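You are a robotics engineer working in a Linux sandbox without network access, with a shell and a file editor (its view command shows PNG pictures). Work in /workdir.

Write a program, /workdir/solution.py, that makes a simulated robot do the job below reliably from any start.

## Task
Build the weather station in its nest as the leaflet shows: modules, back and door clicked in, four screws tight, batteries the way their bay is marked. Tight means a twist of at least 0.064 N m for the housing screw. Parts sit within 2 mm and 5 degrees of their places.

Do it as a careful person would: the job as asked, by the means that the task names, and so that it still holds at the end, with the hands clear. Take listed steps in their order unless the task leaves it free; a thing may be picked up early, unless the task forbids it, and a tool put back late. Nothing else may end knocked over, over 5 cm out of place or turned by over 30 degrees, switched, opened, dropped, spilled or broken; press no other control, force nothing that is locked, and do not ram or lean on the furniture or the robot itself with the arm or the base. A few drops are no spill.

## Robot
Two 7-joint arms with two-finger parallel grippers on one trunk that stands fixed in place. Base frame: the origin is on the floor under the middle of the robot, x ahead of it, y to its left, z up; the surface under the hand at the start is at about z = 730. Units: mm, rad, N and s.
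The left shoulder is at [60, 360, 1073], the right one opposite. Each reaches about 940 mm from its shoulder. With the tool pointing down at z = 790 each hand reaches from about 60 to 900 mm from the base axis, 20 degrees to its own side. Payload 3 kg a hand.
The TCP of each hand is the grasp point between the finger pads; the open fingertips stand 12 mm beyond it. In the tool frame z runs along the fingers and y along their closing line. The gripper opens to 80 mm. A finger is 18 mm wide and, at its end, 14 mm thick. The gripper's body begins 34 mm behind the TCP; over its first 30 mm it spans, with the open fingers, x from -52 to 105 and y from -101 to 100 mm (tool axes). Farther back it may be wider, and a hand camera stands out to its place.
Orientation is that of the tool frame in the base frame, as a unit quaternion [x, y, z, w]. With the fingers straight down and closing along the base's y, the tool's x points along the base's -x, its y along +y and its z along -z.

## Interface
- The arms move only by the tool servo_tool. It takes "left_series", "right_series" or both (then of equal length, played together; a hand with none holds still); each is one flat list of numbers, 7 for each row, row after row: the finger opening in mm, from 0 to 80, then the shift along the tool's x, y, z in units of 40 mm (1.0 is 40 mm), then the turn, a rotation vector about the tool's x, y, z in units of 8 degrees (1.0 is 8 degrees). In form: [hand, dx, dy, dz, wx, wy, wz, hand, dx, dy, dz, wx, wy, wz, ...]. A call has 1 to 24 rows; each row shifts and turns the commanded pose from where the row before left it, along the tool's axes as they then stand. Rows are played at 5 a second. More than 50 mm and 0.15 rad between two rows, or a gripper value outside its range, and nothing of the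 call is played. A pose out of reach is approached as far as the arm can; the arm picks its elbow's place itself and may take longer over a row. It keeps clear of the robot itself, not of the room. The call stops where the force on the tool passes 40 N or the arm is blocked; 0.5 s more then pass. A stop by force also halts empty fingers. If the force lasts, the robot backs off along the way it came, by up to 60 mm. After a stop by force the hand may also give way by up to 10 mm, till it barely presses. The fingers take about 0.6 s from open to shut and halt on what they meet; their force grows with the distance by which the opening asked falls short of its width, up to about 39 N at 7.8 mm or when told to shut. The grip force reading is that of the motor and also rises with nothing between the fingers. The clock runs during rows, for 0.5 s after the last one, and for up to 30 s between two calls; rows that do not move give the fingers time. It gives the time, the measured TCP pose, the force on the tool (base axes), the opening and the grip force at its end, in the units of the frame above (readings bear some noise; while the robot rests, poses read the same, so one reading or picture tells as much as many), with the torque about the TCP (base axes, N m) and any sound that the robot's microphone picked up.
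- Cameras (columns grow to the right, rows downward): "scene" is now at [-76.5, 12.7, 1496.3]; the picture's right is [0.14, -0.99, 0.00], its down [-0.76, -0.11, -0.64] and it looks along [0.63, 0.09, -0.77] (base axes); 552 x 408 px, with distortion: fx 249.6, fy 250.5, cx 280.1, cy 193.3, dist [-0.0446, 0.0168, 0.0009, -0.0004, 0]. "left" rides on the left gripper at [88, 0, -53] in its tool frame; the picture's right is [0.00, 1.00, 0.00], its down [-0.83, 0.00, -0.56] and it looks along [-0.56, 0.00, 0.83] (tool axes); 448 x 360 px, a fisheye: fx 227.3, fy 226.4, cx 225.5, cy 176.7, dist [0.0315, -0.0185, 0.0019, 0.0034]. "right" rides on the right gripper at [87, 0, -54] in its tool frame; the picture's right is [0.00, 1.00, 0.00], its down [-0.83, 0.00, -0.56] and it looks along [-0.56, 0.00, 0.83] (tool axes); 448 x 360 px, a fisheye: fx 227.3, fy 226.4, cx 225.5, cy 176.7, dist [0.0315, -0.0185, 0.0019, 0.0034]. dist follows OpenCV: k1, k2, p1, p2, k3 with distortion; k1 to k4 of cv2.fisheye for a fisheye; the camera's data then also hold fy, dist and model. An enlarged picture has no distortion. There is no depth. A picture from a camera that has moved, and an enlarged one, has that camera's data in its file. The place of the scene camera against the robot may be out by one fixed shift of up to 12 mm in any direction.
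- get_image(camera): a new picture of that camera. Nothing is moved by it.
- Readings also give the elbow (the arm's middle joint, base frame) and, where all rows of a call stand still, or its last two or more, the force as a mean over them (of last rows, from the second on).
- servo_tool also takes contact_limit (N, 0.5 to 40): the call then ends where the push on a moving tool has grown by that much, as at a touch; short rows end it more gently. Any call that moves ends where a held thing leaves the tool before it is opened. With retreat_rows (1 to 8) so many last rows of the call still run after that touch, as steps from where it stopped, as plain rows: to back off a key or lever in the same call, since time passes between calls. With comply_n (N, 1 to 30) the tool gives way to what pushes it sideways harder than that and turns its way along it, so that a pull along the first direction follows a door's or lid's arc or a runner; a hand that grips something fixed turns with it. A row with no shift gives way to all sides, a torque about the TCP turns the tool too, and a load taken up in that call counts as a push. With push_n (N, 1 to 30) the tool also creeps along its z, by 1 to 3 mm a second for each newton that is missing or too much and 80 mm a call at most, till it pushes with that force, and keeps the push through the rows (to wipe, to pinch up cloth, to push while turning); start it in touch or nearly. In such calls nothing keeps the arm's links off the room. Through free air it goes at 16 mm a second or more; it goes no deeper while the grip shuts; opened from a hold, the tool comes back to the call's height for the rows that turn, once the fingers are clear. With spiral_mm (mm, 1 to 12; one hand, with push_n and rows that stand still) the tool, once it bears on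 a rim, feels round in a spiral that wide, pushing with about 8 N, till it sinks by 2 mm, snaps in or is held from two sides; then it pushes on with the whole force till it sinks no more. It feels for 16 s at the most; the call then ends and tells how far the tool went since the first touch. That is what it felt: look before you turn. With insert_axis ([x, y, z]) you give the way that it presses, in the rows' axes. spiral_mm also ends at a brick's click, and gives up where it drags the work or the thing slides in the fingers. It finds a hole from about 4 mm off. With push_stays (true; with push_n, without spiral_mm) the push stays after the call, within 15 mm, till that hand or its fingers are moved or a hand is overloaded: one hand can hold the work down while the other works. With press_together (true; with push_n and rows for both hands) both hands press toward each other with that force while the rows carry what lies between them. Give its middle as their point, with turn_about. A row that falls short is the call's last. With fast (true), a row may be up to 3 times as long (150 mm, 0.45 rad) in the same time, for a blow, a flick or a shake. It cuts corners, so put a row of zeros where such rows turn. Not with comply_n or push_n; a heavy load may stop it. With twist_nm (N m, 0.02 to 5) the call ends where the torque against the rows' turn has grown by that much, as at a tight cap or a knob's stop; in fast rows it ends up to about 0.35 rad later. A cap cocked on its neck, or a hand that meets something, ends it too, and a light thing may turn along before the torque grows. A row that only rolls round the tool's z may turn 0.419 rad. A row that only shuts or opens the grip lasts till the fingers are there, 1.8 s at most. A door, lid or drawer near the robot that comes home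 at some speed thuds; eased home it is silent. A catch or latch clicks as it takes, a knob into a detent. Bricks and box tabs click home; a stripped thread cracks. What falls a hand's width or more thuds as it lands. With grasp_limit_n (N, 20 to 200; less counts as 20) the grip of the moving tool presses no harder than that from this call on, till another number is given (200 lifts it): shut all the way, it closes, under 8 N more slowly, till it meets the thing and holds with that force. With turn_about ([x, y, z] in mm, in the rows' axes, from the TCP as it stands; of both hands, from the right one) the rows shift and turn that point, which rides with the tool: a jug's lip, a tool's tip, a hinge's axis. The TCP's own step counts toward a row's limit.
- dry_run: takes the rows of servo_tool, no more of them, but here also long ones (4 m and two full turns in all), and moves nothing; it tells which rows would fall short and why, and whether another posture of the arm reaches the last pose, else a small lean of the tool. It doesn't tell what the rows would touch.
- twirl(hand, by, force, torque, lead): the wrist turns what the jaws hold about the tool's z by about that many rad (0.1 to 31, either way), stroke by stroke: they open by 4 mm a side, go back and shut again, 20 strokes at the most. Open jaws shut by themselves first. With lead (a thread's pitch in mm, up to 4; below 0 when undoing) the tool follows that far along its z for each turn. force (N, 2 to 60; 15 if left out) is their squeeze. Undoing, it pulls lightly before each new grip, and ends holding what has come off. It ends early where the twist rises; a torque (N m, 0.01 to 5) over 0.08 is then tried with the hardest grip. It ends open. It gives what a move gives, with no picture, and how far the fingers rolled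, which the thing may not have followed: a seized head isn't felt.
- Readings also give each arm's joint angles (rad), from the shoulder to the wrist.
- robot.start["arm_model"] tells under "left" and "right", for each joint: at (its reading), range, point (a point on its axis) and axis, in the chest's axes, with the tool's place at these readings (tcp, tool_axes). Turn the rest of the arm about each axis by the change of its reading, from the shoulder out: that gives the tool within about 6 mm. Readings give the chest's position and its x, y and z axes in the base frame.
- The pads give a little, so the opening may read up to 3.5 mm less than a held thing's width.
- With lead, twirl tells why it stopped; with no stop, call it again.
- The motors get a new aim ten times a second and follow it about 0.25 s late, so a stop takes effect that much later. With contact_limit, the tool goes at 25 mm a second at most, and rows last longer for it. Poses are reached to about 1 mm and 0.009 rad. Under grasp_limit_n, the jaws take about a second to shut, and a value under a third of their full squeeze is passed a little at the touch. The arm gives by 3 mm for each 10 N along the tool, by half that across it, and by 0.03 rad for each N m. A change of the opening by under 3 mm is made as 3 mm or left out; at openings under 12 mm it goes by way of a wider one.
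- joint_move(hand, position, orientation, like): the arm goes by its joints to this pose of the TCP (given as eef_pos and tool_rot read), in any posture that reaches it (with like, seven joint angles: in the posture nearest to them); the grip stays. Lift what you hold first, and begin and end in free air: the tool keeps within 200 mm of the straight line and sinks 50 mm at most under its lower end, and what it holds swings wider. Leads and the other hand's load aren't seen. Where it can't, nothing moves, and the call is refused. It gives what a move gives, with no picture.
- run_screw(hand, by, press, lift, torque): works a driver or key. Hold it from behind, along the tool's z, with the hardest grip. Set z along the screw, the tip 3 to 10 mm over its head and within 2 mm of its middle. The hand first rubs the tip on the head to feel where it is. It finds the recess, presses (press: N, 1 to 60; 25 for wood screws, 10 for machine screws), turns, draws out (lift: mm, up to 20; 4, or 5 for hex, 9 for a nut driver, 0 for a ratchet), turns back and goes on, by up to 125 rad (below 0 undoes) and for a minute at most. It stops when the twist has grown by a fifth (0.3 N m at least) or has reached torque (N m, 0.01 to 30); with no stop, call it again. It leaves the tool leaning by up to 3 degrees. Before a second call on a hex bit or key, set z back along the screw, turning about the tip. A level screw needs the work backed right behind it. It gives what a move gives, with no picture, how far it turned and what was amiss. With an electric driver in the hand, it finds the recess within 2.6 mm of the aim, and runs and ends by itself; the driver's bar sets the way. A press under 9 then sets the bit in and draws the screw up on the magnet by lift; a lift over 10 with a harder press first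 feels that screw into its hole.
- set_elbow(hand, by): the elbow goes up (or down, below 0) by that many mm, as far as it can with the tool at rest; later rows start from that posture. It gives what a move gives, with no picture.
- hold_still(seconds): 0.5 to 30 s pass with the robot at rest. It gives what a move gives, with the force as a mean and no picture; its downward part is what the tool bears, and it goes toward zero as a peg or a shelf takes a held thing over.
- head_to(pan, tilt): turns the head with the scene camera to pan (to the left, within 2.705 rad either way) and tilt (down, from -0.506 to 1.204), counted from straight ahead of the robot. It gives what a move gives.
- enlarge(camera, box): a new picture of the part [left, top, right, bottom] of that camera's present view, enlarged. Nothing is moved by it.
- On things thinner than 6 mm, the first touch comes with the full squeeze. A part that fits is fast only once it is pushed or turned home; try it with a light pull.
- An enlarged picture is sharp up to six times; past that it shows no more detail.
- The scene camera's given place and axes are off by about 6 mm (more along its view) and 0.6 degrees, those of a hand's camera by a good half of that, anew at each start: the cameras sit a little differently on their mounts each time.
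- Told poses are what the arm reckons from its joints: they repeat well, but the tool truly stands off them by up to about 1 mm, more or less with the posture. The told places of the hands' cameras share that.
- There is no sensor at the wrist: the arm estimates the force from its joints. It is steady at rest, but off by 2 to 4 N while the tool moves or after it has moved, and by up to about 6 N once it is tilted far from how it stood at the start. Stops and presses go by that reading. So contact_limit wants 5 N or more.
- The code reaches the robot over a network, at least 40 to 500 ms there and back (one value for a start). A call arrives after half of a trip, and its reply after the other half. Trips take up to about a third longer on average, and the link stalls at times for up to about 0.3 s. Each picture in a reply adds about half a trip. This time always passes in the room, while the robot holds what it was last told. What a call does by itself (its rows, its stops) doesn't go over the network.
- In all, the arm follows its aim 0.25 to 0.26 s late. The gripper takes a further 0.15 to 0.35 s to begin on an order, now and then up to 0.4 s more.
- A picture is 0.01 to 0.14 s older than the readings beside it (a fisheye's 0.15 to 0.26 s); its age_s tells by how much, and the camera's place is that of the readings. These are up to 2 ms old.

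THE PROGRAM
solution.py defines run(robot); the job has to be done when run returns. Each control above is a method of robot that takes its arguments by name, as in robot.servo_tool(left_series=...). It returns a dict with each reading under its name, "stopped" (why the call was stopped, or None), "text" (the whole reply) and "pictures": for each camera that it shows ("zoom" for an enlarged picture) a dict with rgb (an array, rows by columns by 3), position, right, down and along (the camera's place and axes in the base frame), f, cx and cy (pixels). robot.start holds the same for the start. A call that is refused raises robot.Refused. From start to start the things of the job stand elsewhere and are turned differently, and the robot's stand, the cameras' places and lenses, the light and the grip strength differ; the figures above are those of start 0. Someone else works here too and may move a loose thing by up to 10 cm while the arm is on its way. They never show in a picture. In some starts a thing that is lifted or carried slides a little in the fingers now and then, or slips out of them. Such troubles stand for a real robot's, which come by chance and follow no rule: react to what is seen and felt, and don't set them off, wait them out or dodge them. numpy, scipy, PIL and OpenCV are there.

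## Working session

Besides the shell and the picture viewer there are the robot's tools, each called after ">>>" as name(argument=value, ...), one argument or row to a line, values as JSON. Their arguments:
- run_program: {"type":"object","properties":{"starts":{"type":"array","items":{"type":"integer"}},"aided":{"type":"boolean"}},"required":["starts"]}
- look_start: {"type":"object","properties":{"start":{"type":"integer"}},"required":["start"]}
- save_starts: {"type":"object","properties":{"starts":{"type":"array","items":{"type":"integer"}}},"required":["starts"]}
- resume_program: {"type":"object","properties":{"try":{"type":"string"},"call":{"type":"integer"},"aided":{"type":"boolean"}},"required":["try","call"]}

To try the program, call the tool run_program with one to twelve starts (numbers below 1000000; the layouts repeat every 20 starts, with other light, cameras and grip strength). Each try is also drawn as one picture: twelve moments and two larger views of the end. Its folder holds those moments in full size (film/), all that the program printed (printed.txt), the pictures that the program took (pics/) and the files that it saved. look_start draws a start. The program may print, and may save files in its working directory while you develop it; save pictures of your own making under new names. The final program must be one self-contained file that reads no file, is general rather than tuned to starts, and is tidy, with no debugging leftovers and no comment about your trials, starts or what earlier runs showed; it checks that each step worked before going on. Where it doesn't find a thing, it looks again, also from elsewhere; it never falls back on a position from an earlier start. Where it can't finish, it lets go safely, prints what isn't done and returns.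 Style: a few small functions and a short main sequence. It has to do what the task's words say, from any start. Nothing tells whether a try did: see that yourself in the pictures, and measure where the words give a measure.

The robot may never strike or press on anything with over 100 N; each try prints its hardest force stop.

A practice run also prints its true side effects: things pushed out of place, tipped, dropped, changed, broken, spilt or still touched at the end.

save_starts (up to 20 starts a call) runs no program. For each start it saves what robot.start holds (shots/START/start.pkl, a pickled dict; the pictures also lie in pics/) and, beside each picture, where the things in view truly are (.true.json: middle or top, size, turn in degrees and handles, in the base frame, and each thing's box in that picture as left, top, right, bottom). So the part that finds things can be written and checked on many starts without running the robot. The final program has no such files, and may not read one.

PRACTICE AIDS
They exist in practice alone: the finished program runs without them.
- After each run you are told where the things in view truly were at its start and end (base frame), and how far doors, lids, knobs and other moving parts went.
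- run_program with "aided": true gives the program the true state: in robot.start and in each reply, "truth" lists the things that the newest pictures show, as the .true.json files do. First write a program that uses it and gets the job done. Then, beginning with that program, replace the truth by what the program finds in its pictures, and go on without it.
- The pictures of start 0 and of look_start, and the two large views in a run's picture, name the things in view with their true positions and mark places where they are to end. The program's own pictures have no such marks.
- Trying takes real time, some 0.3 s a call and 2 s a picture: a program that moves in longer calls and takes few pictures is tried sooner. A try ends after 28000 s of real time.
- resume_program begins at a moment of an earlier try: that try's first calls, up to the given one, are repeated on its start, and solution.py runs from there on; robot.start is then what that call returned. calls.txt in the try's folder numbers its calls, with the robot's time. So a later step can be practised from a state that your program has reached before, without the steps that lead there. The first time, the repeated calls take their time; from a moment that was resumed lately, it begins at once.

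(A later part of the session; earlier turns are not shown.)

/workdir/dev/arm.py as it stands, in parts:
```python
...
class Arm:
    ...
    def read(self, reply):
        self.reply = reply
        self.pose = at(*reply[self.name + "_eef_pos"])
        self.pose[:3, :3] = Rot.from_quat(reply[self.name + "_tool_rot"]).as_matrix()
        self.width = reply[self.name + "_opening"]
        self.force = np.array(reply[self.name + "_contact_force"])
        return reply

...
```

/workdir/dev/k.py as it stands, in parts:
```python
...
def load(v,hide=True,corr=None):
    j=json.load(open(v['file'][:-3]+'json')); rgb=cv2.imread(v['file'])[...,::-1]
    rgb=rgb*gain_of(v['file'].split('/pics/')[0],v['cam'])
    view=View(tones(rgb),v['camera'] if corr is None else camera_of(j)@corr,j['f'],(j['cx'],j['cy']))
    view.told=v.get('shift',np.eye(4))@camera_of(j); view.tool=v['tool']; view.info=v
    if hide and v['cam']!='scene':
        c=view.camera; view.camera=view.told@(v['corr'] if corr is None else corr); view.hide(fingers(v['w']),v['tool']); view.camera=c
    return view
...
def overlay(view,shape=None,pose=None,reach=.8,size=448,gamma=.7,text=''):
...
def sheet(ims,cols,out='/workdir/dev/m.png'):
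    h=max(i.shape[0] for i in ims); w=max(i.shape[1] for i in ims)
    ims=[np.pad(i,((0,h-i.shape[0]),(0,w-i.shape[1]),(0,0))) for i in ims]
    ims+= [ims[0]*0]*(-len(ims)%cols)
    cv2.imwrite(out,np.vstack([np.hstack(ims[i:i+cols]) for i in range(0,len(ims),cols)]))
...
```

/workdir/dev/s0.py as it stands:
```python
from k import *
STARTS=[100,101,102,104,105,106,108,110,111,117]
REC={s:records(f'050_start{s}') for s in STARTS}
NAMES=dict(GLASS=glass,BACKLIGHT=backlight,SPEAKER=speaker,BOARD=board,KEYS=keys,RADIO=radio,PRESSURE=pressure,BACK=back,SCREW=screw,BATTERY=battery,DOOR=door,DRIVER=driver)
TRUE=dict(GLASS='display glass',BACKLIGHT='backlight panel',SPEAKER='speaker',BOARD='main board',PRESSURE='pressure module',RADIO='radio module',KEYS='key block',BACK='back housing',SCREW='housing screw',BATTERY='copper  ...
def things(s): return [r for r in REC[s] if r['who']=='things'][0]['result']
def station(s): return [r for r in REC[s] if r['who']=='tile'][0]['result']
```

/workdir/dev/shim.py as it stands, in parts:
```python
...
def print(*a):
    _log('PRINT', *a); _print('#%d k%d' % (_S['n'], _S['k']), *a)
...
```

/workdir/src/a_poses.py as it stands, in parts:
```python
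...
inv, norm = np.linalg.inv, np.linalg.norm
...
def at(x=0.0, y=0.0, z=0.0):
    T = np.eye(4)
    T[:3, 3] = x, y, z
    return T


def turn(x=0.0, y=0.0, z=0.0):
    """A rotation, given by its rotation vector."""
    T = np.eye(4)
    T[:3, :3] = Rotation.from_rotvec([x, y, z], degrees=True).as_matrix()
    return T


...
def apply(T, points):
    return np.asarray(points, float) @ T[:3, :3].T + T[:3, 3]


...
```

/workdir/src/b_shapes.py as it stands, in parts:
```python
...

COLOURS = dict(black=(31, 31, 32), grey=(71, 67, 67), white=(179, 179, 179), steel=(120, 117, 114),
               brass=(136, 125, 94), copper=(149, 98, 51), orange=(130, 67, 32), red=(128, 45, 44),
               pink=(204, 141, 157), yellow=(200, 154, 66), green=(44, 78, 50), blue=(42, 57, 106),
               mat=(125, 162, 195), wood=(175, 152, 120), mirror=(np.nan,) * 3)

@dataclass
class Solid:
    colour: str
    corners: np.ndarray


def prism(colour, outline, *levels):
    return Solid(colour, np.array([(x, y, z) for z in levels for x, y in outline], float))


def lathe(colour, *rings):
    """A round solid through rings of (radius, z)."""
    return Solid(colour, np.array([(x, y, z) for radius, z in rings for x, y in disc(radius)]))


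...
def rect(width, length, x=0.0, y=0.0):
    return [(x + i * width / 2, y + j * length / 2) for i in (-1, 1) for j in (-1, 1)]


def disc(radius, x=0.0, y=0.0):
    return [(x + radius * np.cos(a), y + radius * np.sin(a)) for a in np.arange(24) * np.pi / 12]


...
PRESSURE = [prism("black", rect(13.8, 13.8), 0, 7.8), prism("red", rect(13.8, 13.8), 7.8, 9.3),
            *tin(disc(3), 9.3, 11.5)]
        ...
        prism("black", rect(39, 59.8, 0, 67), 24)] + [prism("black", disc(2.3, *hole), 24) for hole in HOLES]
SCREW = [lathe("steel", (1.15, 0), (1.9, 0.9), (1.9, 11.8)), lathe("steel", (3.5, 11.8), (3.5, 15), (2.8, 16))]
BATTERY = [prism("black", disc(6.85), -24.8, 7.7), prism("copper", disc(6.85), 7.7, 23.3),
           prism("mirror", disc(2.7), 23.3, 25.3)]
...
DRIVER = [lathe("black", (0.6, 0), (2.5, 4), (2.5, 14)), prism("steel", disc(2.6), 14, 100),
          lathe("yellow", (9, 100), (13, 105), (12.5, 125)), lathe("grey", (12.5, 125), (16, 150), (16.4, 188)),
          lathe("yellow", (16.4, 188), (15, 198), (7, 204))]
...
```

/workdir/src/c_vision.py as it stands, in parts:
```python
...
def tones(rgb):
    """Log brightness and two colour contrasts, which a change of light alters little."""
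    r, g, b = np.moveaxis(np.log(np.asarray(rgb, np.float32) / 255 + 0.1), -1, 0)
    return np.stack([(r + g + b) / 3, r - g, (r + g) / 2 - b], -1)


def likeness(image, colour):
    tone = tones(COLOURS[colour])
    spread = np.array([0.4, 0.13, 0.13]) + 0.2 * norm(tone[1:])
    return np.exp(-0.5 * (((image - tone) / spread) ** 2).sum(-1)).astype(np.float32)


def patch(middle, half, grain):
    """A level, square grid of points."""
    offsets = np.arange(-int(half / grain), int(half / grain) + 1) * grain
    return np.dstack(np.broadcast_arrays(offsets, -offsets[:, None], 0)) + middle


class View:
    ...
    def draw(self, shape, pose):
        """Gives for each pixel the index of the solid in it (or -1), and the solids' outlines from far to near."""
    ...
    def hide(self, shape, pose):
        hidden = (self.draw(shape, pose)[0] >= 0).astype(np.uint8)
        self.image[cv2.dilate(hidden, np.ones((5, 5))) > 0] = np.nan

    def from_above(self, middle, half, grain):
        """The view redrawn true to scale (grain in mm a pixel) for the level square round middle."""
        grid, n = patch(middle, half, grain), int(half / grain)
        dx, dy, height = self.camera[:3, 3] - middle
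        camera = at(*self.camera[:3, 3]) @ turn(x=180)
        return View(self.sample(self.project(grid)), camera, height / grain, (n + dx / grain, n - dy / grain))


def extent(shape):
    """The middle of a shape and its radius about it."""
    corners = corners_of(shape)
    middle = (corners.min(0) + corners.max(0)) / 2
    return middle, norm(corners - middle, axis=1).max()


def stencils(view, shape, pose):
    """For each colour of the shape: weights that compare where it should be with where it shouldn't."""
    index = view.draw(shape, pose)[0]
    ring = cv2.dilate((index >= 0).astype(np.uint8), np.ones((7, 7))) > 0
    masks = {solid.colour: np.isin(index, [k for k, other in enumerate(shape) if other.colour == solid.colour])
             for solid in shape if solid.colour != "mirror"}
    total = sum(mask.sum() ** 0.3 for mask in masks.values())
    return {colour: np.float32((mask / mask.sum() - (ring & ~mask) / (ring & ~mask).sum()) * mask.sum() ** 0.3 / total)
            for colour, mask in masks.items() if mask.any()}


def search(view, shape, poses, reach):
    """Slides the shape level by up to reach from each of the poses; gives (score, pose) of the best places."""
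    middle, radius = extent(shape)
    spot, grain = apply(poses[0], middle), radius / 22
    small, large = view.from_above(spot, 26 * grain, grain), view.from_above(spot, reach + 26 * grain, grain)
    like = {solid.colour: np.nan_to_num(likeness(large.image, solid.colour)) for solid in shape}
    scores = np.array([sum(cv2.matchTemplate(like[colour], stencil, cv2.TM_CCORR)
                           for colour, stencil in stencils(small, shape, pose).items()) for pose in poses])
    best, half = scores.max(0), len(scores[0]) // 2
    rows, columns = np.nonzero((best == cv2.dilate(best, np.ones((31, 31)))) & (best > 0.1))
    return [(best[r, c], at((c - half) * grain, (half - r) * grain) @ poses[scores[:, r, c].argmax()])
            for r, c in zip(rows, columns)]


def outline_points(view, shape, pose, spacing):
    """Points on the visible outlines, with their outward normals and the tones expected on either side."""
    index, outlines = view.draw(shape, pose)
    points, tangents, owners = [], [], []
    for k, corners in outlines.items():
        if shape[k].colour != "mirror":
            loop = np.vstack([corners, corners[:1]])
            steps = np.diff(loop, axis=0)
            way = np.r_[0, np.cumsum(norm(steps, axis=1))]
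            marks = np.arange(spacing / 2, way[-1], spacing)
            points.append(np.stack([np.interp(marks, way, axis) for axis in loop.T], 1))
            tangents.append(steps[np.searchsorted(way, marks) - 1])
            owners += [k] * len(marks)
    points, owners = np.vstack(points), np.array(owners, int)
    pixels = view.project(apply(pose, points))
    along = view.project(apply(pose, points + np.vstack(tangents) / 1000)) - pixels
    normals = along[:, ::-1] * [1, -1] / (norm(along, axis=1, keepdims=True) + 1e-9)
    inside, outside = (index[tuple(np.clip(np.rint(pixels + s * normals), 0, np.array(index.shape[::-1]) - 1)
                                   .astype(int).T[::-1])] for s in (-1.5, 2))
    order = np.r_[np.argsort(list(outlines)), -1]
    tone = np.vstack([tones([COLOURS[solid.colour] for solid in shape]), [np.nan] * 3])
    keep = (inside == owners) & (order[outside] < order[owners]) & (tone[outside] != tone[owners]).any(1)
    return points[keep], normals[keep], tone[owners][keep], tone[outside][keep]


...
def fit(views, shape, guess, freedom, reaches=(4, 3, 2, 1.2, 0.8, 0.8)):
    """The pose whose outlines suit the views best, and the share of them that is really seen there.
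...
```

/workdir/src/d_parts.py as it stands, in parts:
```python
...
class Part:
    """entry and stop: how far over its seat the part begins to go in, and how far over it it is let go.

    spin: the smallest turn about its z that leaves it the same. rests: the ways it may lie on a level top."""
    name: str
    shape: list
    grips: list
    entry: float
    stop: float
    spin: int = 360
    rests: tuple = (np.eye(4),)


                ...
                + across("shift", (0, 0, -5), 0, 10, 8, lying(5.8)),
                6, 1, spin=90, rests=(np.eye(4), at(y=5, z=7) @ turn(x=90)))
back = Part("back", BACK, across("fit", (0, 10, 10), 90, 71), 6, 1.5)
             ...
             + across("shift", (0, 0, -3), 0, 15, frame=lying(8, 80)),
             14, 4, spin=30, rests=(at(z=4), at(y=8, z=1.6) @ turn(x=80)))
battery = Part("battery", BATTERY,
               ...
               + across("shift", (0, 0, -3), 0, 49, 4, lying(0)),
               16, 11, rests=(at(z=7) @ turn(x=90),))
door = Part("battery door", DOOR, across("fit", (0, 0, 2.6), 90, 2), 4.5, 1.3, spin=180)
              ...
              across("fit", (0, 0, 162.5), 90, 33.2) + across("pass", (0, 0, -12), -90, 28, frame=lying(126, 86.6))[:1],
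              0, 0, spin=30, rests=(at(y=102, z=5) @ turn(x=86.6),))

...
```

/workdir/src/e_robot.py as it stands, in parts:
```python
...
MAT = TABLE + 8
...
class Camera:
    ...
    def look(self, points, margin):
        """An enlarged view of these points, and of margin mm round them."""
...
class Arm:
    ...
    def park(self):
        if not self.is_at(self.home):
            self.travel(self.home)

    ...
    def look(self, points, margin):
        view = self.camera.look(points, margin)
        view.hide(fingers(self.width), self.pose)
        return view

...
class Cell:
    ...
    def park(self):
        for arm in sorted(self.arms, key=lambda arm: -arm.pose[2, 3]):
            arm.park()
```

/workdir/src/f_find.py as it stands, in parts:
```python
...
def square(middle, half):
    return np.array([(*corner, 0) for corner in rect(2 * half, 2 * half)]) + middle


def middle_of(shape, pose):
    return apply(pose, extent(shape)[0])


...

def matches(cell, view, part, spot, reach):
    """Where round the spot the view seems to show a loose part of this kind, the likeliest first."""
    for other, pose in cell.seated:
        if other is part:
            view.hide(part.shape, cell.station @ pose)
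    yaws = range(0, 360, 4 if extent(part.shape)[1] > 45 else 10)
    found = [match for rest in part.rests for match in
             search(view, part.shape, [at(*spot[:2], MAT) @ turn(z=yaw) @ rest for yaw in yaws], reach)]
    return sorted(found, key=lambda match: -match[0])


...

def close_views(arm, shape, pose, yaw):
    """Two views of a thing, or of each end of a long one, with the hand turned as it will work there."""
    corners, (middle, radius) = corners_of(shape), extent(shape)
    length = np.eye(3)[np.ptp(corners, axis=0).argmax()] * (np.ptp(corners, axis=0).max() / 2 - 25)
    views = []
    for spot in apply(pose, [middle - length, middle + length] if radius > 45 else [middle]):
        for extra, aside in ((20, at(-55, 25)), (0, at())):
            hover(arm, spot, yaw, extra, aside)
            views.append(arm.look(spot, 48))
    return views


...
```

```bash
cd /workdir && python3 - <<'E'
p='src/b_shapes.py'; s=open(p).read()
a=s.index('COLOURS = '); b=s.index('\n\n\n@dataclass\nclass Solid')
s=s[:a]+'''COLOURS = dict(black=(42, 43, 47), grey=(90, 88, 89), white=(213, 215, 216), steel=(144, 146, 147),
               brass=(172, 170, 149), copper=(184, 134, 85), orange=(137, 79, 46), red=(166, 80, 79),
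               pink=(230, 173, 189), yellow=(230, 186, 92), green=(48, 100, 63), blue=(54, 77, 144),
               mat=(125, 162, 195), wood=(218, 190, 152), mirror=(np.nan,) * 3)'''+s[b:]
open(p,'w').write(s)
E
cd dev && cat > s4.py <<'E'
from s0 import *
from multiprocessing import Pool
cv2.setNumThreads(1)
def like(image,colour,P):
    tone=tones(COLOURS[colour]); d=image-tone
    spread=np.array([P['L']*(1.3 if colour in('black','steel') else 1),P['c']+P['k']*norm(tone[1:]),P['c']+P['k']*norm(tone[1:])],np.float32)
    return np.nan_to_num(np.exp(-.5*((d/spread)**2).sum(-1)).astype(np.float32))
def maps(view,shape,poses,reach,P):
    middle,radius=extent(shape); spot,grain=apply(poses[0],middle),radius/P.get('n',22); n=P.get('n',22)+4
    small,large=view.from_above(spot,n*grain,grain),view.from_above(spot,reach+n*grain,grain)
    L={s.colour:like(large.image,s.colour,P) for s in shape if s.colour!='mirror'}
    bare=np.maximum(likeness(large.image,'mat'),likeness(large.image,'wood')) if 0 else np.maximum(like(large.image,'mat',dict(L=.3,c=.05,k=.05)),like(large.image,'wood',dict(L=.3,c=.05,k=.05)))
    for pose in poses:
        idx=small.draw(shape,pose)[0]; ring=cv2.dilate((idx>=0).astype(np.uint8),np.ones((7,7)))>0; C=[];W=[]
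        for c in L:
            m=np.isin(idx,[k for k,o in enumerate(shape) if o.colour==c])
            if m.sum()>3: C.append(cv2.matchTemplate(L[c],np.float32(m/m.sum()-(ring&~m)/(ring&~m).sum()),cv2.TM_CCORR)); W.append(m.sum())
        m=idx>=0; B=cv2.matchTemplate(bare,np.float32((ring&~m)/(ring&~m).sum()-m/m.sum()),cv2.TM_CCORR)
        yield np.array(C),np.array(W,np.float32),B,grain
def geo(C,W,e=.3,f=.04): w=W**e/(W**e).sum(); return np.exp(np.tensordot(w,np.log(np.maximum(C,0)+f),1))
RULES=dict(arith=lambda C,W,B:np.tensordot(W**.3/(W**.3).sum(),C,1),geo=lambda C,W,B:geo(C,W),geoB=lambda C,W,B:geo(C,W)**.67*(np.maximum(B,0)+.15)**.33,geoB2=lambda C,W,B:geo(C,W,.5,.1)**.67*(np.maximum(B,0)+.15)**.33)
def run_view(view,part,spot,P):
    out={k:[] for k in RULES}; yaws=range(0,360,4 if extent(part.shape)[1]>45 else 10)
    for rest in part.rests:
        poses=[at(*spot[:2],MAT)@turn(z=y)@rest for y in yaws]; best={}
        for C,W,B,grain in maps(view,part.shape,poses,115,P):
            for k,f in RULES.items(): x=f(C,W,B); best[k]=np.maximum(best.get(k,x),x)
        for k,b in best.items():
            h=len(b)//2; rows,cols=np.nonzero((b==cv2.dilate(b,np.ones((31,31))))&(b>.05))
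            out[k]+=[(b[r,c],spot[:2]+[(c-h)*grain,(h-r)*grain]) for r,c in zip(rows,cols)]
    return out
def one(a):
    s,name,P=a; part=NAMES[name]; big=extent(part.shape)[1]>45; st=station(s); res={}
    true=[np.array(t['centre'][:2]) for t in things(s) if TRUE[name] in t['name']] or [st[:2,3]+[-150,-85]]
    def judge(ms,kind,only=None):
        for k in RULES:
            M=[m for o in ms for m in o[k]]; tol=25 if big else 16
            T=[max([m[0] for m in M if norm(m[1]-c)<tol],default=0) for c in (only or true)]
            F=max([m for m in M if min(norm(m[1]-c) for c in true)>extent(part.shape)[1]+8],key=lambda m:m[0],default=(0,st[:2,3]))
            res.setdefault((kind,k),[]).append((min(T),F[0],F[1]-st[:2,3],s))
    judge([run_view(load(r['views'][0]),part,r['guess'],P) for r in REC[s] if r['who']=='tile' and r['name']==(125 if big else 26)],'head')
    for r in REC[s]:
        if r['who']=='over' and r['name']==name and any(norm(np.array(u['centre'])-r['guess'])<2 for u in r['truth']): judge([run_view(load(r['views'][0]),part,r['guess'],P)],'hand',[r['guess'][:2]])
    return name,res
if __name__=='__main__':
    P=eval(sys.argv[1]); names=sys.argv[2].split(',') if len(sys.argv)>2 else list(NAMES); R={}
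    for name,res in Pool(2).imap(one,[(s,n,P) for n in names for s in STARTS]):
        for k,v in res.items(): R.setdefault((name,k[0]),{}).setdefault(k[1],[]).extend(v)
    for k,v in R.items():
        o='%-9s %s'%k
        for rule,x in v.items():
            w=min(x,key=lambda e:e[0]/(e[1]+1e-9)); o+=' | %s bad%d T%.2f F%.2f r%.2f'%(rule,sum(e[0]<e[1] for e in x),min(e[0] for e in x),max(e[1] for e in x),w[0]/(w[1]+1e-9))
        print(o,w[2].round(),w[3])
E
time OMP_NUM_THREADS=1 python3 s4.py "dict(L=.3,c=.07,k=.2)"
```

```text
GLASS     head | arith bad0 T0.57 F0.32 r1.90 | geo bad0 T0.58 F0.29 r2.28 | geoB bad0 T0.59 F0.31 r2.03 | geoB2 bad0 T0.67 F0.38 r1.84 [ 70. 389.] 105
GLASS     hand | arith bad0 T0.56 F0.15 r3.78 | geo bad0 T0.59 F0.17 r3.60 | geoB bad0 T0.60 F0.20 r3.05 | geoB2 bad0 T0.66 F0.25 r2.92 [-215.  378.] 110
BACKLIGHT head | arith bad1 T0.39 F0.48 r0.99 | geo bad1 T0.37 F0.43 r0.91 | geoB bad0 T0.45 F0.46 r1.08 | geoB2 bad0 T0.55 F0.55 r1.12 [ 84. 462.] 108
BACKLIGHT hand | arith bad0 T0.48 F0.18 r3.12 | geo bad0 T0.45 F0.17 r2.98 | geoB bad0 T0.51 F0.20 r2.77 | geoB2 bad0 T0.62 F0.28 r2.31 [ 95. 227.] 104
SPEAKER   head | arith bad0 T0.26 F0.29 r1.14 | geo bad0 T0.27 F0.28 r1.21 | geoB bad0 T0.38 F0.27 r1.73 | geoB2 bad0 T0.43 F0.33 r1.53 [ 170. -275.] 101
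SPEAKER   hand | arith bad0 T0.25 F0.24 r1.80 | geo bad0 T0.27 F0.23 r1.94 | geoB bad0 T0.36 F0.26 r1.67 | geoB2 bad0 T0.40 F0.31 r1.48 [  42. -298.] 108
BOARD     head | arith bad0 T0.26 F0.25 r1.03 | geo bad0 T0.21 F0.18 r1.16 | geoB bad0 T0.32 F0.25 r1.34 | geoB2 bad0 T0.42 F0.30 r1.44 [-89. 266.] 111
BOARD     hand | arith bad0 T0.30 F0.22 r1.60 | geo bad0 T0.22 F0.16 r1.56 | geoB bad0 T0.32 F0.20 r1.75 | geoB2 bad0 T0.43 F0.25 r1.84 [ 210. -156.] 104
KEYS      head | arith bad0 T0.39 F0.20 r2.26 | geo bad0 T0.43 F0.24 r2.02 | geoB bad0 T0.55 F0.25 r2.40 | geoB2 bad0 T0.60 F0.29 r2.08 [  85. -505.] 111
KEYS      hand | arith bad0 T0.44 F0.13 r3.82 | geo bad0 T0.48 F0.17 r3.15 | geoB bad0 T0.52 F0.25 r2.23 | geoB2 bad0 T0.56 F0.31 r1.94 [ -38. -254.] 105
RADIO     head | arith bad7 T0.31 F0.39 r0.79 | geo bad1 T0.25 F0.26 r1.00 | geoB bad0 T0.35 F0.29 r1.19 | geoB2 bad0 T0.42 F0.36 r1.18 [  53. -470.] 117
RADIO     hand | arith bad1 T0.15 F0.31 r0.76 | geo bad0 T0.15 F0.25 r1.01 | geoB bad1 T0.26 F0.33 r1.00 | geoB2 bad0 T0.34 F0.39 r1.05 [  52. -463.] 110
PRESSURE  head | arith bad9 T0.17 F0.38 r0.48 | geo bad6 T0.17 F0.29 r0.63 | geoB bad2 T0.26 F0.32 r0.84 | geoB2 bad5 T0.34 F0.44 r0.80 [150. 447.] 105
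PRESSURE  hand | arith bad4 T0.17 F0.33 r0.57 | geo bad2 T0.19 F0.24 r0.86 | geoB bad0 T0.24 F0.27 r1.11 | geoB2 bad1 T0.30 F0.34 r1.00 [-217. -527.] 102
BACK      head | arith bad0 T0.41 F0.31 r1.38 | geo bad0 T0.40 F0.28 r1.62 | geoB bad0 T0.51 F0.35 r1.53 | geoB2 bad0 T0.57 F0.39 r1.54 [ 72. 407.] 106
BACK      hand | arith bad0 T0.40 F0.25 r1.94 | geo bad0 T0.43 F0.00 r432393792.00 | geoB bad0 T0.49 F0.00 r485207232.00 | geoB2 bad0 T0.53 F0.00 r531959296.00 [0. 0.] 105
SCREW     head | arith bad10 T0.10 F0.54 r0.20 | geo bad10 T0.14 F0.58 r0.26 | geoB bad10 T0.23 F0.50 r0.48 | geoB2 bad10 T0.27 F0.54 r0.54 [-143.  -96.] 111
SCREW     hand | arith bad38 T0.07 F0.53 r0.18 | geo bad38 T0.11 F0.57 r0.24 | geoB bad36 T0.20 F0.49 r0.46 | geoB2 bad36 T0.25 F0.53 r0.56 [-150. -165.] 102
BATTERY   head | arith bad10 T0.21 F0.48 r0.50 | geo bad10 T0.25 F0.51 r0.54 | geoB bad3 T0.34 F0.38 r0.93 | geoB2 bad3 T0.39 F0.41 r0.97 [-157.   -6.] 106
BATTERY   hand | arith bad1 T0.26 F0.38 r0.85 | geo bad1 T0.26 F0.41 r0.84 | geoB bad0 T0.34 F0.36 r1.24 | geoB2 bad0 T0.39 F0.40 r1.23 [-225. -205.] 108
DOOR      head | arith bad0 T0.65 F0.64 r1.08 | geo bad0 T0.69 F0.68 r1.08 | geoB bad0 T0.66 F0.58 r1.21 | geoB2 bad0 T0.70 F0.62 r1.21 [-144.  -29.] 101
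DOOR      hand | arith bad0 T0.70 F0.13 r6.06 | geo bad0 T0.74 F0.17 r4.86 | geoB bad0 T0.68 F0.26 r2.78 | geoB2 bad0 T0.72 F0.32 r2.38 [-101. -341.] 106
DRIVER    head | arith bad3 T0.26 F0.35 r0.82 | geo bad0 T0.24 F0.27 r1.10 | geoB bad0 T0.37 F0.26 r1.60 | geoB2 bad0 T0.48 F0.33 r1.52 [ -82. -280.] 106
real	3m59.894s
user	7m48.643s
sys	0m4.832s
```

```bash
cd /workdir && python3 - <<'E'
p='src/b_shapes.py'; s=open(p).read()
s=s.replace("mat=(125, 162, 195), wood=(218, 190, 152), mirror","zinc=(112, 118, 130), mat=(125, 162, 195), wood=(218, 190, 152), mirror")
s=s.replace('SCREW = [lathe("steel", (1.15, 0), (1.9, 0.9), (1.9, 11.8)), lathe("steel",','SCREW = [lathe("zinc", (1.15, 0), (1.9, 0.9), (1.9, 11.8)), lathe("zinc",')
open(p,'w').write(s)
p='src/c_vision.py'; s=open(p).read()
a=s.index('def likeness'); b=s.index('def patch')
s=s[:a]+'''def likeness(image, colour):
    tone = tones(COLOURS[colour])
    tint = 0.05 + 0.05 * norm(tone[1:]) if colour in ("mat", "wood") else 0.07 + 0.2 * norm(tone[1:])
    spread = np.float32([0.4 if colour in ("black", "steel", "zinc") else 0.3, tint, tint])
    return np.exp(-0.5 * (((image - tone) / spread) ** 2).sum(-1))


'''+s[b:]
a=s.index('def stencils'); b=s.index('def outline_points')
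s=s[:a]+'''def resemblance(like, index, shape):
    """For each place in the likeness maps: how well all colours of the drawn shape stand out there, and
    its silhouette from the bare bench."""
    around = cv2.dilate((index >= 0).astype(np.uint8), np.ones((7, 7))) > 0

    def contrast(image, mask):
        stencil = mask / mask.sum() - (around & ~mask) / (around & ~mask).sum()
        return np.maximum(cv2.matchTemplate(image, np.float32(stencil), cv2.TM_CCORR), 0)

    colours = np.array([solid.colour for solid in shape] + [""])[index]
    masks = {colour: colours == colour for colour in like if (colours == colour).sum() > 3}
    weights = {colour: mask.sum() ** 0.3 for colour, mask in masks.items()}
    mean = sum(weights[c] * np.log(contrast(like[c], masks[c]) + 0.04) for c in masks) / sum(weights.values())
    return np.cbrt(np.exp(2 * mean) * (contrast(-like["bench"], index >= 0) + 0.15))


def search(view, shape, poses, reach):
    """Slides the shape level by up to reach from each of the poses; gives (score, pose) of the best places."""
    middle, radius = extent(shape)
    spot, grain = apply(poses[0], middle), radius / 22
    small, large = view.from_above(spot, 26 * grain, grain), view.from_above(spot, reach + 26 * grain, grain)
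    like = {colour: np.nan_to_num(likeness(large.image, colour))
            for colour in {"mat", "wood", *(solid.colour for solid in shape)} - {"mirror"}}
    like["bench"] = np.maximum(like["mat"], like["wood"])
    scores = np.array([resemblance(like, small.draw(shape, pose)[0], shape) for pose in poses])
    best, half = scores.max(0), len(scores[0]) // 2
    rows, columns = np.nonzero((best == cv2.dilate(best, np.ones((31, 31)))) & (best > 0.17))
    return [(best[r, c], at((c - half) * grain, (half - r) * grain) @ poses[scores[:, r, c].argmax()])
            for r, c in zip(rows, columns)]


'''+s[b:]
open(p,'w').write(s)
E
cd dev && cat > s5.py <<'E'
from s0 import *
from multiprocessing import Pool
cv2.setNumThreads(1)
class C: seated=[]
def cands(a):
    s,name=a; part=NAMES[name]; big=extent(part.shape)[1]>45; st=station(s); out=[]; C.station=st
    true=[np.array(t['centre'][:2]) for t in things(s) if TRUE[name] in t['name']] or [st[:2,3]+[-150,-85]]
    for i,r in enumerate(REC[s]):
        if r['who']=='tile' and r['name']==(125 if big else 26) or r['who']=='over' and r['name']==name and any(norm(np.array(u['centre'])-r['guess'])<2 for u in r['truth']):
            v=load(r['views'][0])
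            for sc,T in matches(C,v,part,r['guess'],115)[:12]:
                T2,q=fit([v],part.shape,T,np.array([3,3,2,2,2,6]),(3,2,1.2,.8)); c=middle_of(part.shape,T); d=[norm(c[:2]-t) for t in true]
                out.append(dict(s=s,i=i,kind=r['who'],sc=sc,q=q,T=T,T2=T2,d=min(d),k=int(np.argmin(d)),rel=c[:2]-st[:2,3],own=norm(c[:2]-r['guess'][:2])<16))
    return name,out
if __name__=='__main__':
    R={}
    for name,o in Pool(2).imap(cands,[(s,n) for n in sys.argv[1].split(',') for s in STARTS]): R.setdefault(name,[]).extend(o)
    for n in R: pickle.dump(R[n],open(f's5_{n}.pkl','wb'))
E
cat > s6.py <<'E'
from s0 import *
name,kind=sys.argv[1:3]; R=pickle.load(open(f's5_{name}.pkl','rb')); part=NAMES[name]; ims=[]; rad=extent(part.shape)[1]
for s in eval(sys.argv[3]):
    M=sorted([m for m in R if m['s']==s and m['kind']==kind and (kind=='tile' or m['d']>12 or m['own'])],key=lambda m:-m['sc']); tr=[m for m in M[12:] if m['d']<12][:3]
    for m in (M[:12-len(tr)]+tr):
        v=load(REC[s][m['i']]['views'][0]).from_above(middle_of(part.shape,m['T']),rad*1.8,rad*1.8/50)
        im=overlay(v,size=110,gamma=1,text='%.2f q%.2f'%(m['sc'],m['q']))
        if m['d']<12: cv2.rectangle(im,(0,0),(109,109),(0,255,0),2)
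        ims.append(im)
sheet(ims,12)
E
time OMP_NUM_THREADS=1 python3 s5.py SCREW && python3 s6.py SCREW tile "STARTS[:8]"
```

```text
real	1m9.561s
user	2m1.820s
sys	0m13.200s
```

View /workdir/dev/m.png

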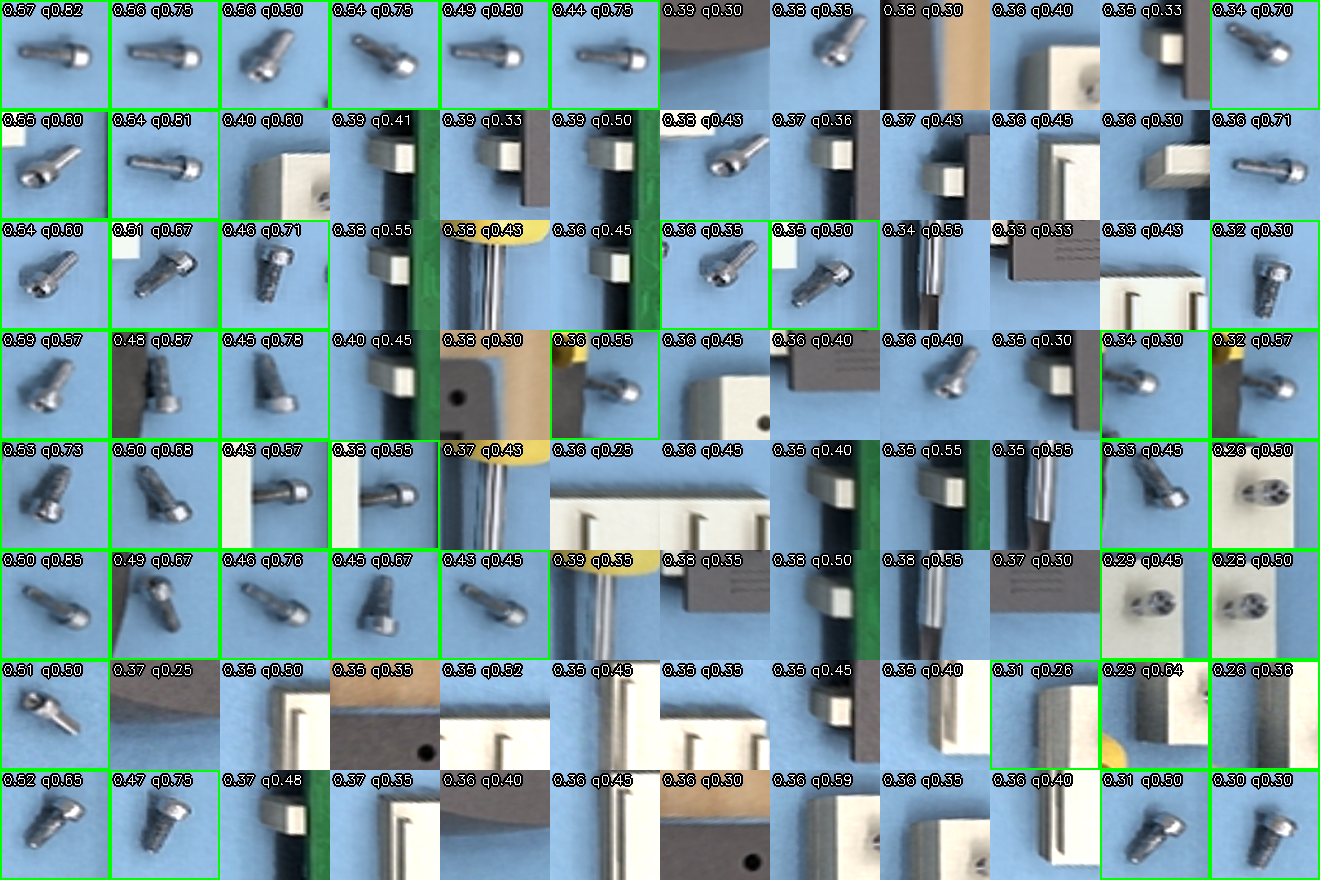

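```bash
cd /workdir && python3 - <<'E'
p='src/c_vision.py'; s=open(p).read()
s=s.replace('''    def contrast(image, mask):
        stencil = mask / mask.sum() - (around & ~mask) / (around & ~mask).sum()''','''    def contrast(image, mask, apart=1.0):
        stencil = mask / mask.sum() - apart * (around & ~mask) / (around & ~mask).sum()''')
s=s.replace('(contrast(-like["bench"], index >= 0) + 0.15))','(contrast(like["thing"], index >= 0, 1.3) + 0.15))')
s=s.replace('''    like = {colour: np.nan_to_num(likeness(large.image, colour))
            for colour in {"mat", "wood", *(solid.colour for solid in shape)} - {"mirror"}}
    like["bench"] = np.maximum(like["mat"], like["wood"])
''','''    like = {solid.colour: np.nan_to_num(likeness(large.image, solid.colour)) for solid in shape}
    like["thing"] = np.nan_to_num(bareness(large.image, *{"mat", "wood", "white"} - set(like)) < 0.4).astype(np.float32)
''')
s=s.replace('''for colour in like if (colours == colour).sum() > 3}''','''for colour in set(like) - {"mirror"} if (colours == colour).sum() > 3}''')
s=s.replace('''def patch(''','''def bareness(image, *colours):
    return np.max([likeness(image, colour) for colour in colours], axis=0)


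def patch(''')
open(p,'w').write(s)
E
cd dev && cat > s7.py <<'E'
from s0 import *
for name in sys.argv[1].split(','):
    R=pickle.load(open(f's5_{name}.pkl','rb')); part=NAMES[name]; rad=extent(part.shape)[1]; tol=25 if rad>45 else 16 if rad>12 else 7
    for kind in ('tile','over'):
        o='%-9s %s'%(name,kind)
        for rn,f in dict(sc=lambda m:m['sc'],scq=lambda m:m['sc']*m['q']**.5,scq1=lambda m:m['sc']*m['q']).items():
            X=[]
            for key in sorted({(m['s'],m['i'] if kind=='over' else 0) for m in R if m['kind']==kind}):
                M=[m for m in R if m['kind']==kind and m['s']==key[0] and (kind=='tile' or m['i']==key[1])]
                F=sorted([m for m in M if m['d']>rad+8],key=f)[::-1]; n=len([t for t in things(key[0]) if TRUE[name] in t['name']]) or 1
                groups=[[m for m in M if m['d']<tol and m['k']==k] for k in range(n)] if kind=='tile' else [[m for m in M if m['own'] and m['d']<tol]]
                for g in groups:
                    t=max(map(f,g),default=0); X.append((sum(f(m)>t for m in F),t/(f(F[0]) if F else .01),t,key[0],F[0]['rel'] if F else np.zeros(2)))
            if not X: continue
            w=min(X,key=lambda x:x[1]); o+=' | %s ranks%s r%.2f T%.2f'%(rn,sorted(int(x[0]) for x in X if x[0])[-5:],w[1],min(x[2] for x in X))
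        print(o,w[3],w[4].round())
E
time OMP_NUM_THREADS=1 python3 s5.py SCREW,PRESSURE,BATTERY,RADIO,DOOR,BACKLIGHT,SPEAKER && python3 s7.py SCREW,PRESSURE,BATTERY,RADIO,DOOR,BACKLIGHT,SPEAKER
```

```text
SCREW     tile | sc ranks[111, 112, 112, 113, 113] r0.00 T0.00 | scq ranks[111, 112, 112, 113, 113] r0.00 T0.00 | scq1 ranks[111, 112, 112, 113, 113] r0.00 T0.00 100 [-109.   17.]
SCREW     over | sc ranks[8, 9, 10, 10, 11] r0.00 T0.00 | scq ranks[8, 8, 9, 10, 11] r0.00 T0.00 | scq1 ranks[8, 8, 9, 10, 11] r0.00 T0.00 100 [-112.   55.]
PRESSURE  tile | sc ranks[4, 21, 35, 39, 55] r0.57 T0.17 | scq ranks[14, 20, 20, 29] r0.55 T0.10 | scq1 ranks[5, 15, 17, 29] r0.45 T0.06 108 [-147. -271.]
PRESSURE  over | sc ranks[1, 4] r0.83 T0.19 | scq ranks[] r1.39 T0.19 | scq1 ranks[] r2.23 T0.19 100 [  37. -104.]
BATTERY   tile | sc ranks[1, 1, 2, 2, 5] r0.77 T0.29 | scq ranks[] r1.22 T0.25 | scq1 ranks[] r1.34 T0.18 111 [-154.  -57.]
BATTERY   over | sc ranks[] r1.13 T0.26 | scq ranks[] r1.33 T0.22 | scq1 ranks[] r1.40 T0.16 110 [   7. -302.]
RADIO     tile | sc ranks[] r1.39 T0.37 | scq ranks[] r1.23 T0.22 | scq1 ranks[] r1.06 T0.13 106 [  51. -466.]
RADIO     over | sc ranks[1] r0.75 T0.23 | scq ranks[1] r0.98 T0.13 | scq1 ranks[] r1.29 T0.06 110 [  52. -463.]
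DOOR      tile | sc ranks[] r1.25 T0.64 | scq ranks[] r1.77 T0.57 | scq1 ranks[] r2.01 T0.50 101 [-144.  -29.]
DOOR      over | sc ranks[] r3.19 T0.66 | scq ranks[] r5.04 T0.58 | scq1 ranks[] r6.82 T0.52 106 [ -99. -336.]
BACKLIGHT tile | sc ranks[] r1.21 T0.46 | scq ranks[] r1.83 T0.42 | scq1 ranks[] r2.34 T0.39 105 [ 224. -102.]
BACKLIGHT over | sc ranks[] r2.70 T0.51 | scq ranks[] r3.49 T0.50 | scq1 ranks[] r4.50 T0.48 106 [ 92. 231.]
SPEAKER   tile | sc ranks[] r1.53 T0.32 | scq ranks[] r2.65 T0.29 | scq1 ranks[] r4.35 T0.26 106 [ 120. -126.]
SPEAKER   over | sc ranks[] r1.46 T0.25 | scq ranks[] r2.59 T0.19 | scq1 ranks[] r4.61 T0.15 108 [  42. -298.]
real	2m54.902s
user	5m27.042s
sys	0m18.140s
```

```bash
cd /workdir && python3 - <<'E'
p='src/c_vision.py'; s=open(p).read()
s=s.replace('''    like["thing"] = np.nan_to_num(bareness(large.image, *{"mat", "wood", "white"} - set(like)) < 0.4).astype(np.float32)
''','''    like["thing"] = np.nan_to_num(1 - bareness(large.image, *{"mat", "wood", "white"} - set(like)))
''')
s=s.replace('(contrast(like["thing"], index >= 0, 1.3) + 0.15))','(contrast(like["thing"], index >= 0) + 0.15))')
s=s.replace('''    def contrast(image, mask, apart=1.0):
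        stencil = mask / mask.sum() - apart * (around''','''    def contrast(image, mask):
        stencil = mask / mask.sum() - (around''')
a=s.index('def likeness'); b=s.index('def bareness')
s=s[:a]+'''def likeness(image, colour):
    tone = tones(COLOURS[colour])
    tint = 0.065 if colour in ("mat", "wood") else 0.07 + 0.2 * norm(tone[1:])
    spread = np.float32([0.4 if colour in ("mat", "wood", "black", "steel", "zinc") else 0.3, tint, tint])
    return np.exp(-0.5 * (((image - tone) / spread) ** 2).sum(-1))


'''+s[b:]
open(p,'w').write(s)
E
cd dev && time OMP_NUM_THREADS=1 python3 s5.py SCREW,PRESSURE && python3 s7.py SCREW,PRESSURE && cat > s8.py <<'E'
from s0 import *
name=sys.argv[1]; R=pickle.load(open(f's5_{name}.pkl','rb')); part=NAMES[name]; ims=[]; rad=extent(part.shape)[1]
for s in STARTS:
    for k,t in enumerate([t for t in things(s) if TRUE[name] in t['name']]):
        if name=='SCREW' and t['centre'][2]<748: continue
        c=np.array(t['centre'],float)
        for kind in ('tile','over'):
            M=[m for m in R if m['s']==s and m['kind']==kind and m['k']==k and m['d']<7 and (kind=='tile' or m['own'])]
            r=min([r for r in REC[s] if r['who']==kind and r['name'] in(26,name)],key=lambda r:abs(r['guess']-c)[:2].max()); m=max(M,key=lambda m:m['sc'],default=None)
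            v=load(r['views'][0]).from_above(c,rad*2,rad*2/55)
            ims.append(overlay(v,part.shape if m else None,m and m['T'],reach=0,size=130,gamma=1,text='%.2f q%.2f'%(m['sc'],m['q']) if m else '-'))
sheet(ims,10)
E
python3 s8.py SCREW
```

```text
SCREW     tile | sc ranks[113, 114, 115, 116, 116] r0.00 T0.00 | scq ranks[113, 114, 115, 116, 116] r0.00 T0.00 | scq1 ranks[113, 114, 115, 116, 116] r0.00 T0.00 100 [-109.   17.]
SCREW     over | sc ranks[9, 10, 10, 11, 11] r0.00 T0.00 | scq ranks[8, 8, 10, 10, 10] r0.00 T0.00 | scq1 ranks[8, 8, 10, 10, 10] r0.00 T0.00 100 [-112.   72.]
PRESSURE  tile | sc ranks[5, 55, 55, 70, 79] r0.54 T0.17 | scq ranks[22, 32, 43, 65] r0.43 T0.09 | scq1 ranks[9, 22, 41, 60] r0.31 T0.05 110 [149. 510.]
PRESSURE  over | sc ranks[1] r0.99 T0.25 | scq ranks[] r1.54 T0.24 | scq1 ranks[] r1.98 T0.22 100 [  37. -103.]
real	2m7.567s
user	3m54.361s
sys	0m16.641s
```

View /workdir/dev/m.png

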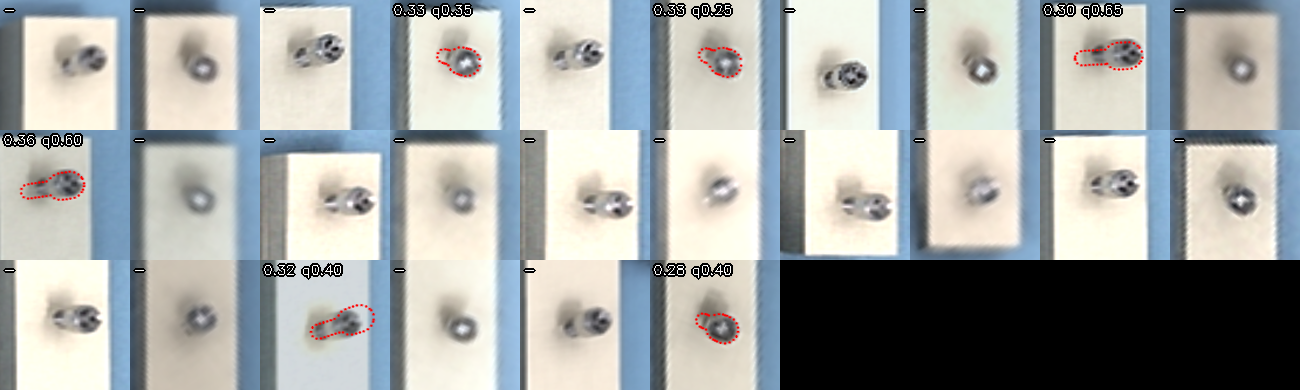

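```bash
cd /workdir && python3 - <<'E'
p='src/b_shapes.py'; s=open(p).read()
s=s.replace('''BATTERY = [prism("black", disc(6.85)''','''RACKED = [prism("mirror", rect(24, 26), -4, 7), prism("white", rect(24, 26), 7), prism("steel", disc(1.9), 7, 11.8),
          Solid("steel", SCREW[1].corners)]
BATTERY = [prism("black", disc(6.85)''')
open(p,'w').write(s)

p='src/c_vision.py'; s=open(p).read()
s=s.replace('''*{"mat", "wood", "white"} - set(like)))''','''"mat", "wood"))''')
s=s.replace('''    masks = {colour: colours == colour for colour in set(like) - {"mirror"} if (colours == colour).sum() > 3}''','''    masks = {colour: colours == colour for colour in set(like) - {"mirror"} if (colours == colour).sum() > 24}''')
open(p,'w').write(s)

p='src/d_parts.py'; s=open(p).read()
s=s.replace('''    spin: the smallest turn about its z that leaves it the same. rests: the ways it may lie on a level top."""''','''    spin: the smallest turn about its z that leaves it the same.
    rests: the ways it may lie on a level top, each with what is then seen."""''')
s=s.replace('''    rests: tuple = (np.eye(4),)
''','''    rests: list = None
''')
s=s.replace("rests=(np.eye(4), at(y=5, z=7) @ turn(x=90)))","rests=[(PRESSURE, at()), (PRESSURE, at(y=5, z=7) @ turn(x=90))])")
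s=s.replace("rests=(at(z=4), at(y=8, z=1.6) @ turn(x=80)))","rests=[(RACKED, at(z=4)), (SCREW, at(y=8, z=1.6) @ turn(x=80))])")
s=s.replace("rests=(at(z=7) @ turn(x=90),))","rests=[(BATTERY, at(z=7) @ turn(x=90))])")
s=s.replace("rests=(at(y=102, z=5) @ turn(x=86.6),))","rests=[(DRIVER, at(y=102, z=5) @ turn(x=86.6))])")
open(p,'w').write(s)

p='src/f_find.py'; s=open(p).read()
a=s.index('def matches'); b=s.index('def close_views')
s=s[:a]+'''def matches(cell, view, part, spots, reach):
    """Where round the spots the view seems to show a loose part of this kind: (score, pose, shape seen)."""
    for other, pose in cell.seated:
        if other is part:
            view.hide(part.shape, cell.station @ pose)
    yaws = range(0, 360, 4 if extent(part.shape)[1] > 45 else 10)
    found = [(score, pose, shape) for shape, rest in part.rests or [(part.shape, at())] for spot in spots
             for score, pose in search(view, shape, [at(*spot[:2], MAT) @ turn(z=yaw) @ rest for yaw in yaws], reach)]
    return [(score * fit([view], shape, pose, np.array([3, 3, 3, 4, 4, 6]), (3, 2, 1.2, 0.8))[1] ** 0.5, pose, shape)
            for score, pose, shape in likeliest(found, 10)]


def likeliest(found, count):
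    """The best of these matches that lie apart."""
    best = []
    for match in sorted(found, key=lambda match: -match[0]):
        if len(best) < count and all(norm((match[1] - other[1])[:2, 3]) > 8 or match[2] is not other[2] for other in best):
            best.append(match)
    return best


def likely_spots(cell, part):
    """Where the part was last, then where the head's camera seems to show it, then all over the bench."""
    if part.name in cell.last_seen:
        yield cell.last_seen.pop(part.name)
    cell.park()
    tiles = [apply(cell.station, (x, y, -7)) for y in (0, -220, 220, -440, 440) for x in (-110, 110)]
    radius = extent(part.shape)[1]
    seen = [match for tile in tiles
            for match in matches(cell, cell.head.look(square(tile, 115 + radius), 0), part, [tile], 115)]
    for _, pose, shape in likeliest(seen, 3):
        yield middle_of(shape, pose)
    yield from tiles


'''+s[b:]
open(p,'w').write(s)
E
cd dev && cat > s5.py <<'E'
from s0 import *
from multiprocessing import Pool
cv2.setNumThreads(1)
class C: seated=[]
def cands(a):
    s,name=a; part=NAMES[name]; big=extent(part.shape)[1]>45; st=station(s); out=[]; C.station=st
    true=[np.array(t['centre'][:2]) for t in things(s) if TRUE[name] in t['name']] or [st[:2,3]+[-150,-85]]
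    for i,r in enumerate(REC[s]):
        if r['who']=='tile' and r['name']==(125 if big else 26) or r['who']=='over' and r['name']==name and any(norm(np.array(u['centre'])-r['guess'])<2 for u in r['truth']):
            v=load(r['views'][0]); g=r['guess']
            for sc,T,sh in matches(C,v,part,[g],115) if r['who']=='tile' else matches(C,v,part,patch(g,80,80).reshape(-1,3),42):
                c=middle_of(part.shape,T); d=[norm(c[:2]-t) for t in true]
                out.append(dict(s=s,i=i,kind=r['who'],sc=sc,q=1,T=T,racked=sh is RACKED,d=min(d),k=int(np.argmin(d)),rel=c[:2]-st[:2,3],own=norm(c[:2]-r['guess'][:2])<16))
    return name,out
if __name__=='__main__':
    R={}
    for name,o in Pool(2).imap(cands,[(s,n) for n in sys.argv[1].split(',') for s in STARTS]): R.setdefault(name,[]).extend(o)
    for n in R: pickle.dump(R[n],open(f's5_{n}.pkl','wb'))
E
sed -i "s/dict(sc=lambda m:m\['sc'\],scq=.*).items()/dict(sc=lambda m:m['sc']).items()/; s/\[-5:\]/[-12:]/" s7.py
time OMP_NUM_THREADS=1 python3 s5.py SCREW,PRESSURE && python3 s7.py SCREW,PRESSURE && python3 s8.py SCREW
```

```text
SCREW     tile | sc ranks[2, 2, 2, 2, 4, 5, 7, 7, 9, 13, 93, 95] r0.00 T0.00 108 [-43. 115.]
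SCREW     over | sc ranks[1, 1, 1, 2, 2, 2, 4, 5, 6, 6, 7, 9] r0.00 T0.00 102 [-101.  127.]
PRESSURE  tile | sc ranks[16, 44, 54, 66] r0.00 T0.00 102 [148. 439.]
PRESSURE  over | sc ranks[] r1.56 T0.25 108 [-218. -400.]
real	2m1.995s
user	3m50.524s
sys	0m9.159s
```

```bash
cd /workdir/dev && python3 s6.py SCREW tile "[100,101,105,108]" && cp m.png m1.png && sed -i "s/(kind=='tile' or m\['d'\]>12 or m\['own'\])/(kind=='tile' or m['d']>12 or m['own'])/" s6.py && python3 s6.py SCREW over "[100,101,102,105,108]" && python3 -c "
import cv2,numpy as np
cv2.imwrite('m.png',np.vstack([cv2.imread('m1.png'),cv2.imread('m.png')]))"
```

```text
(no output)
```

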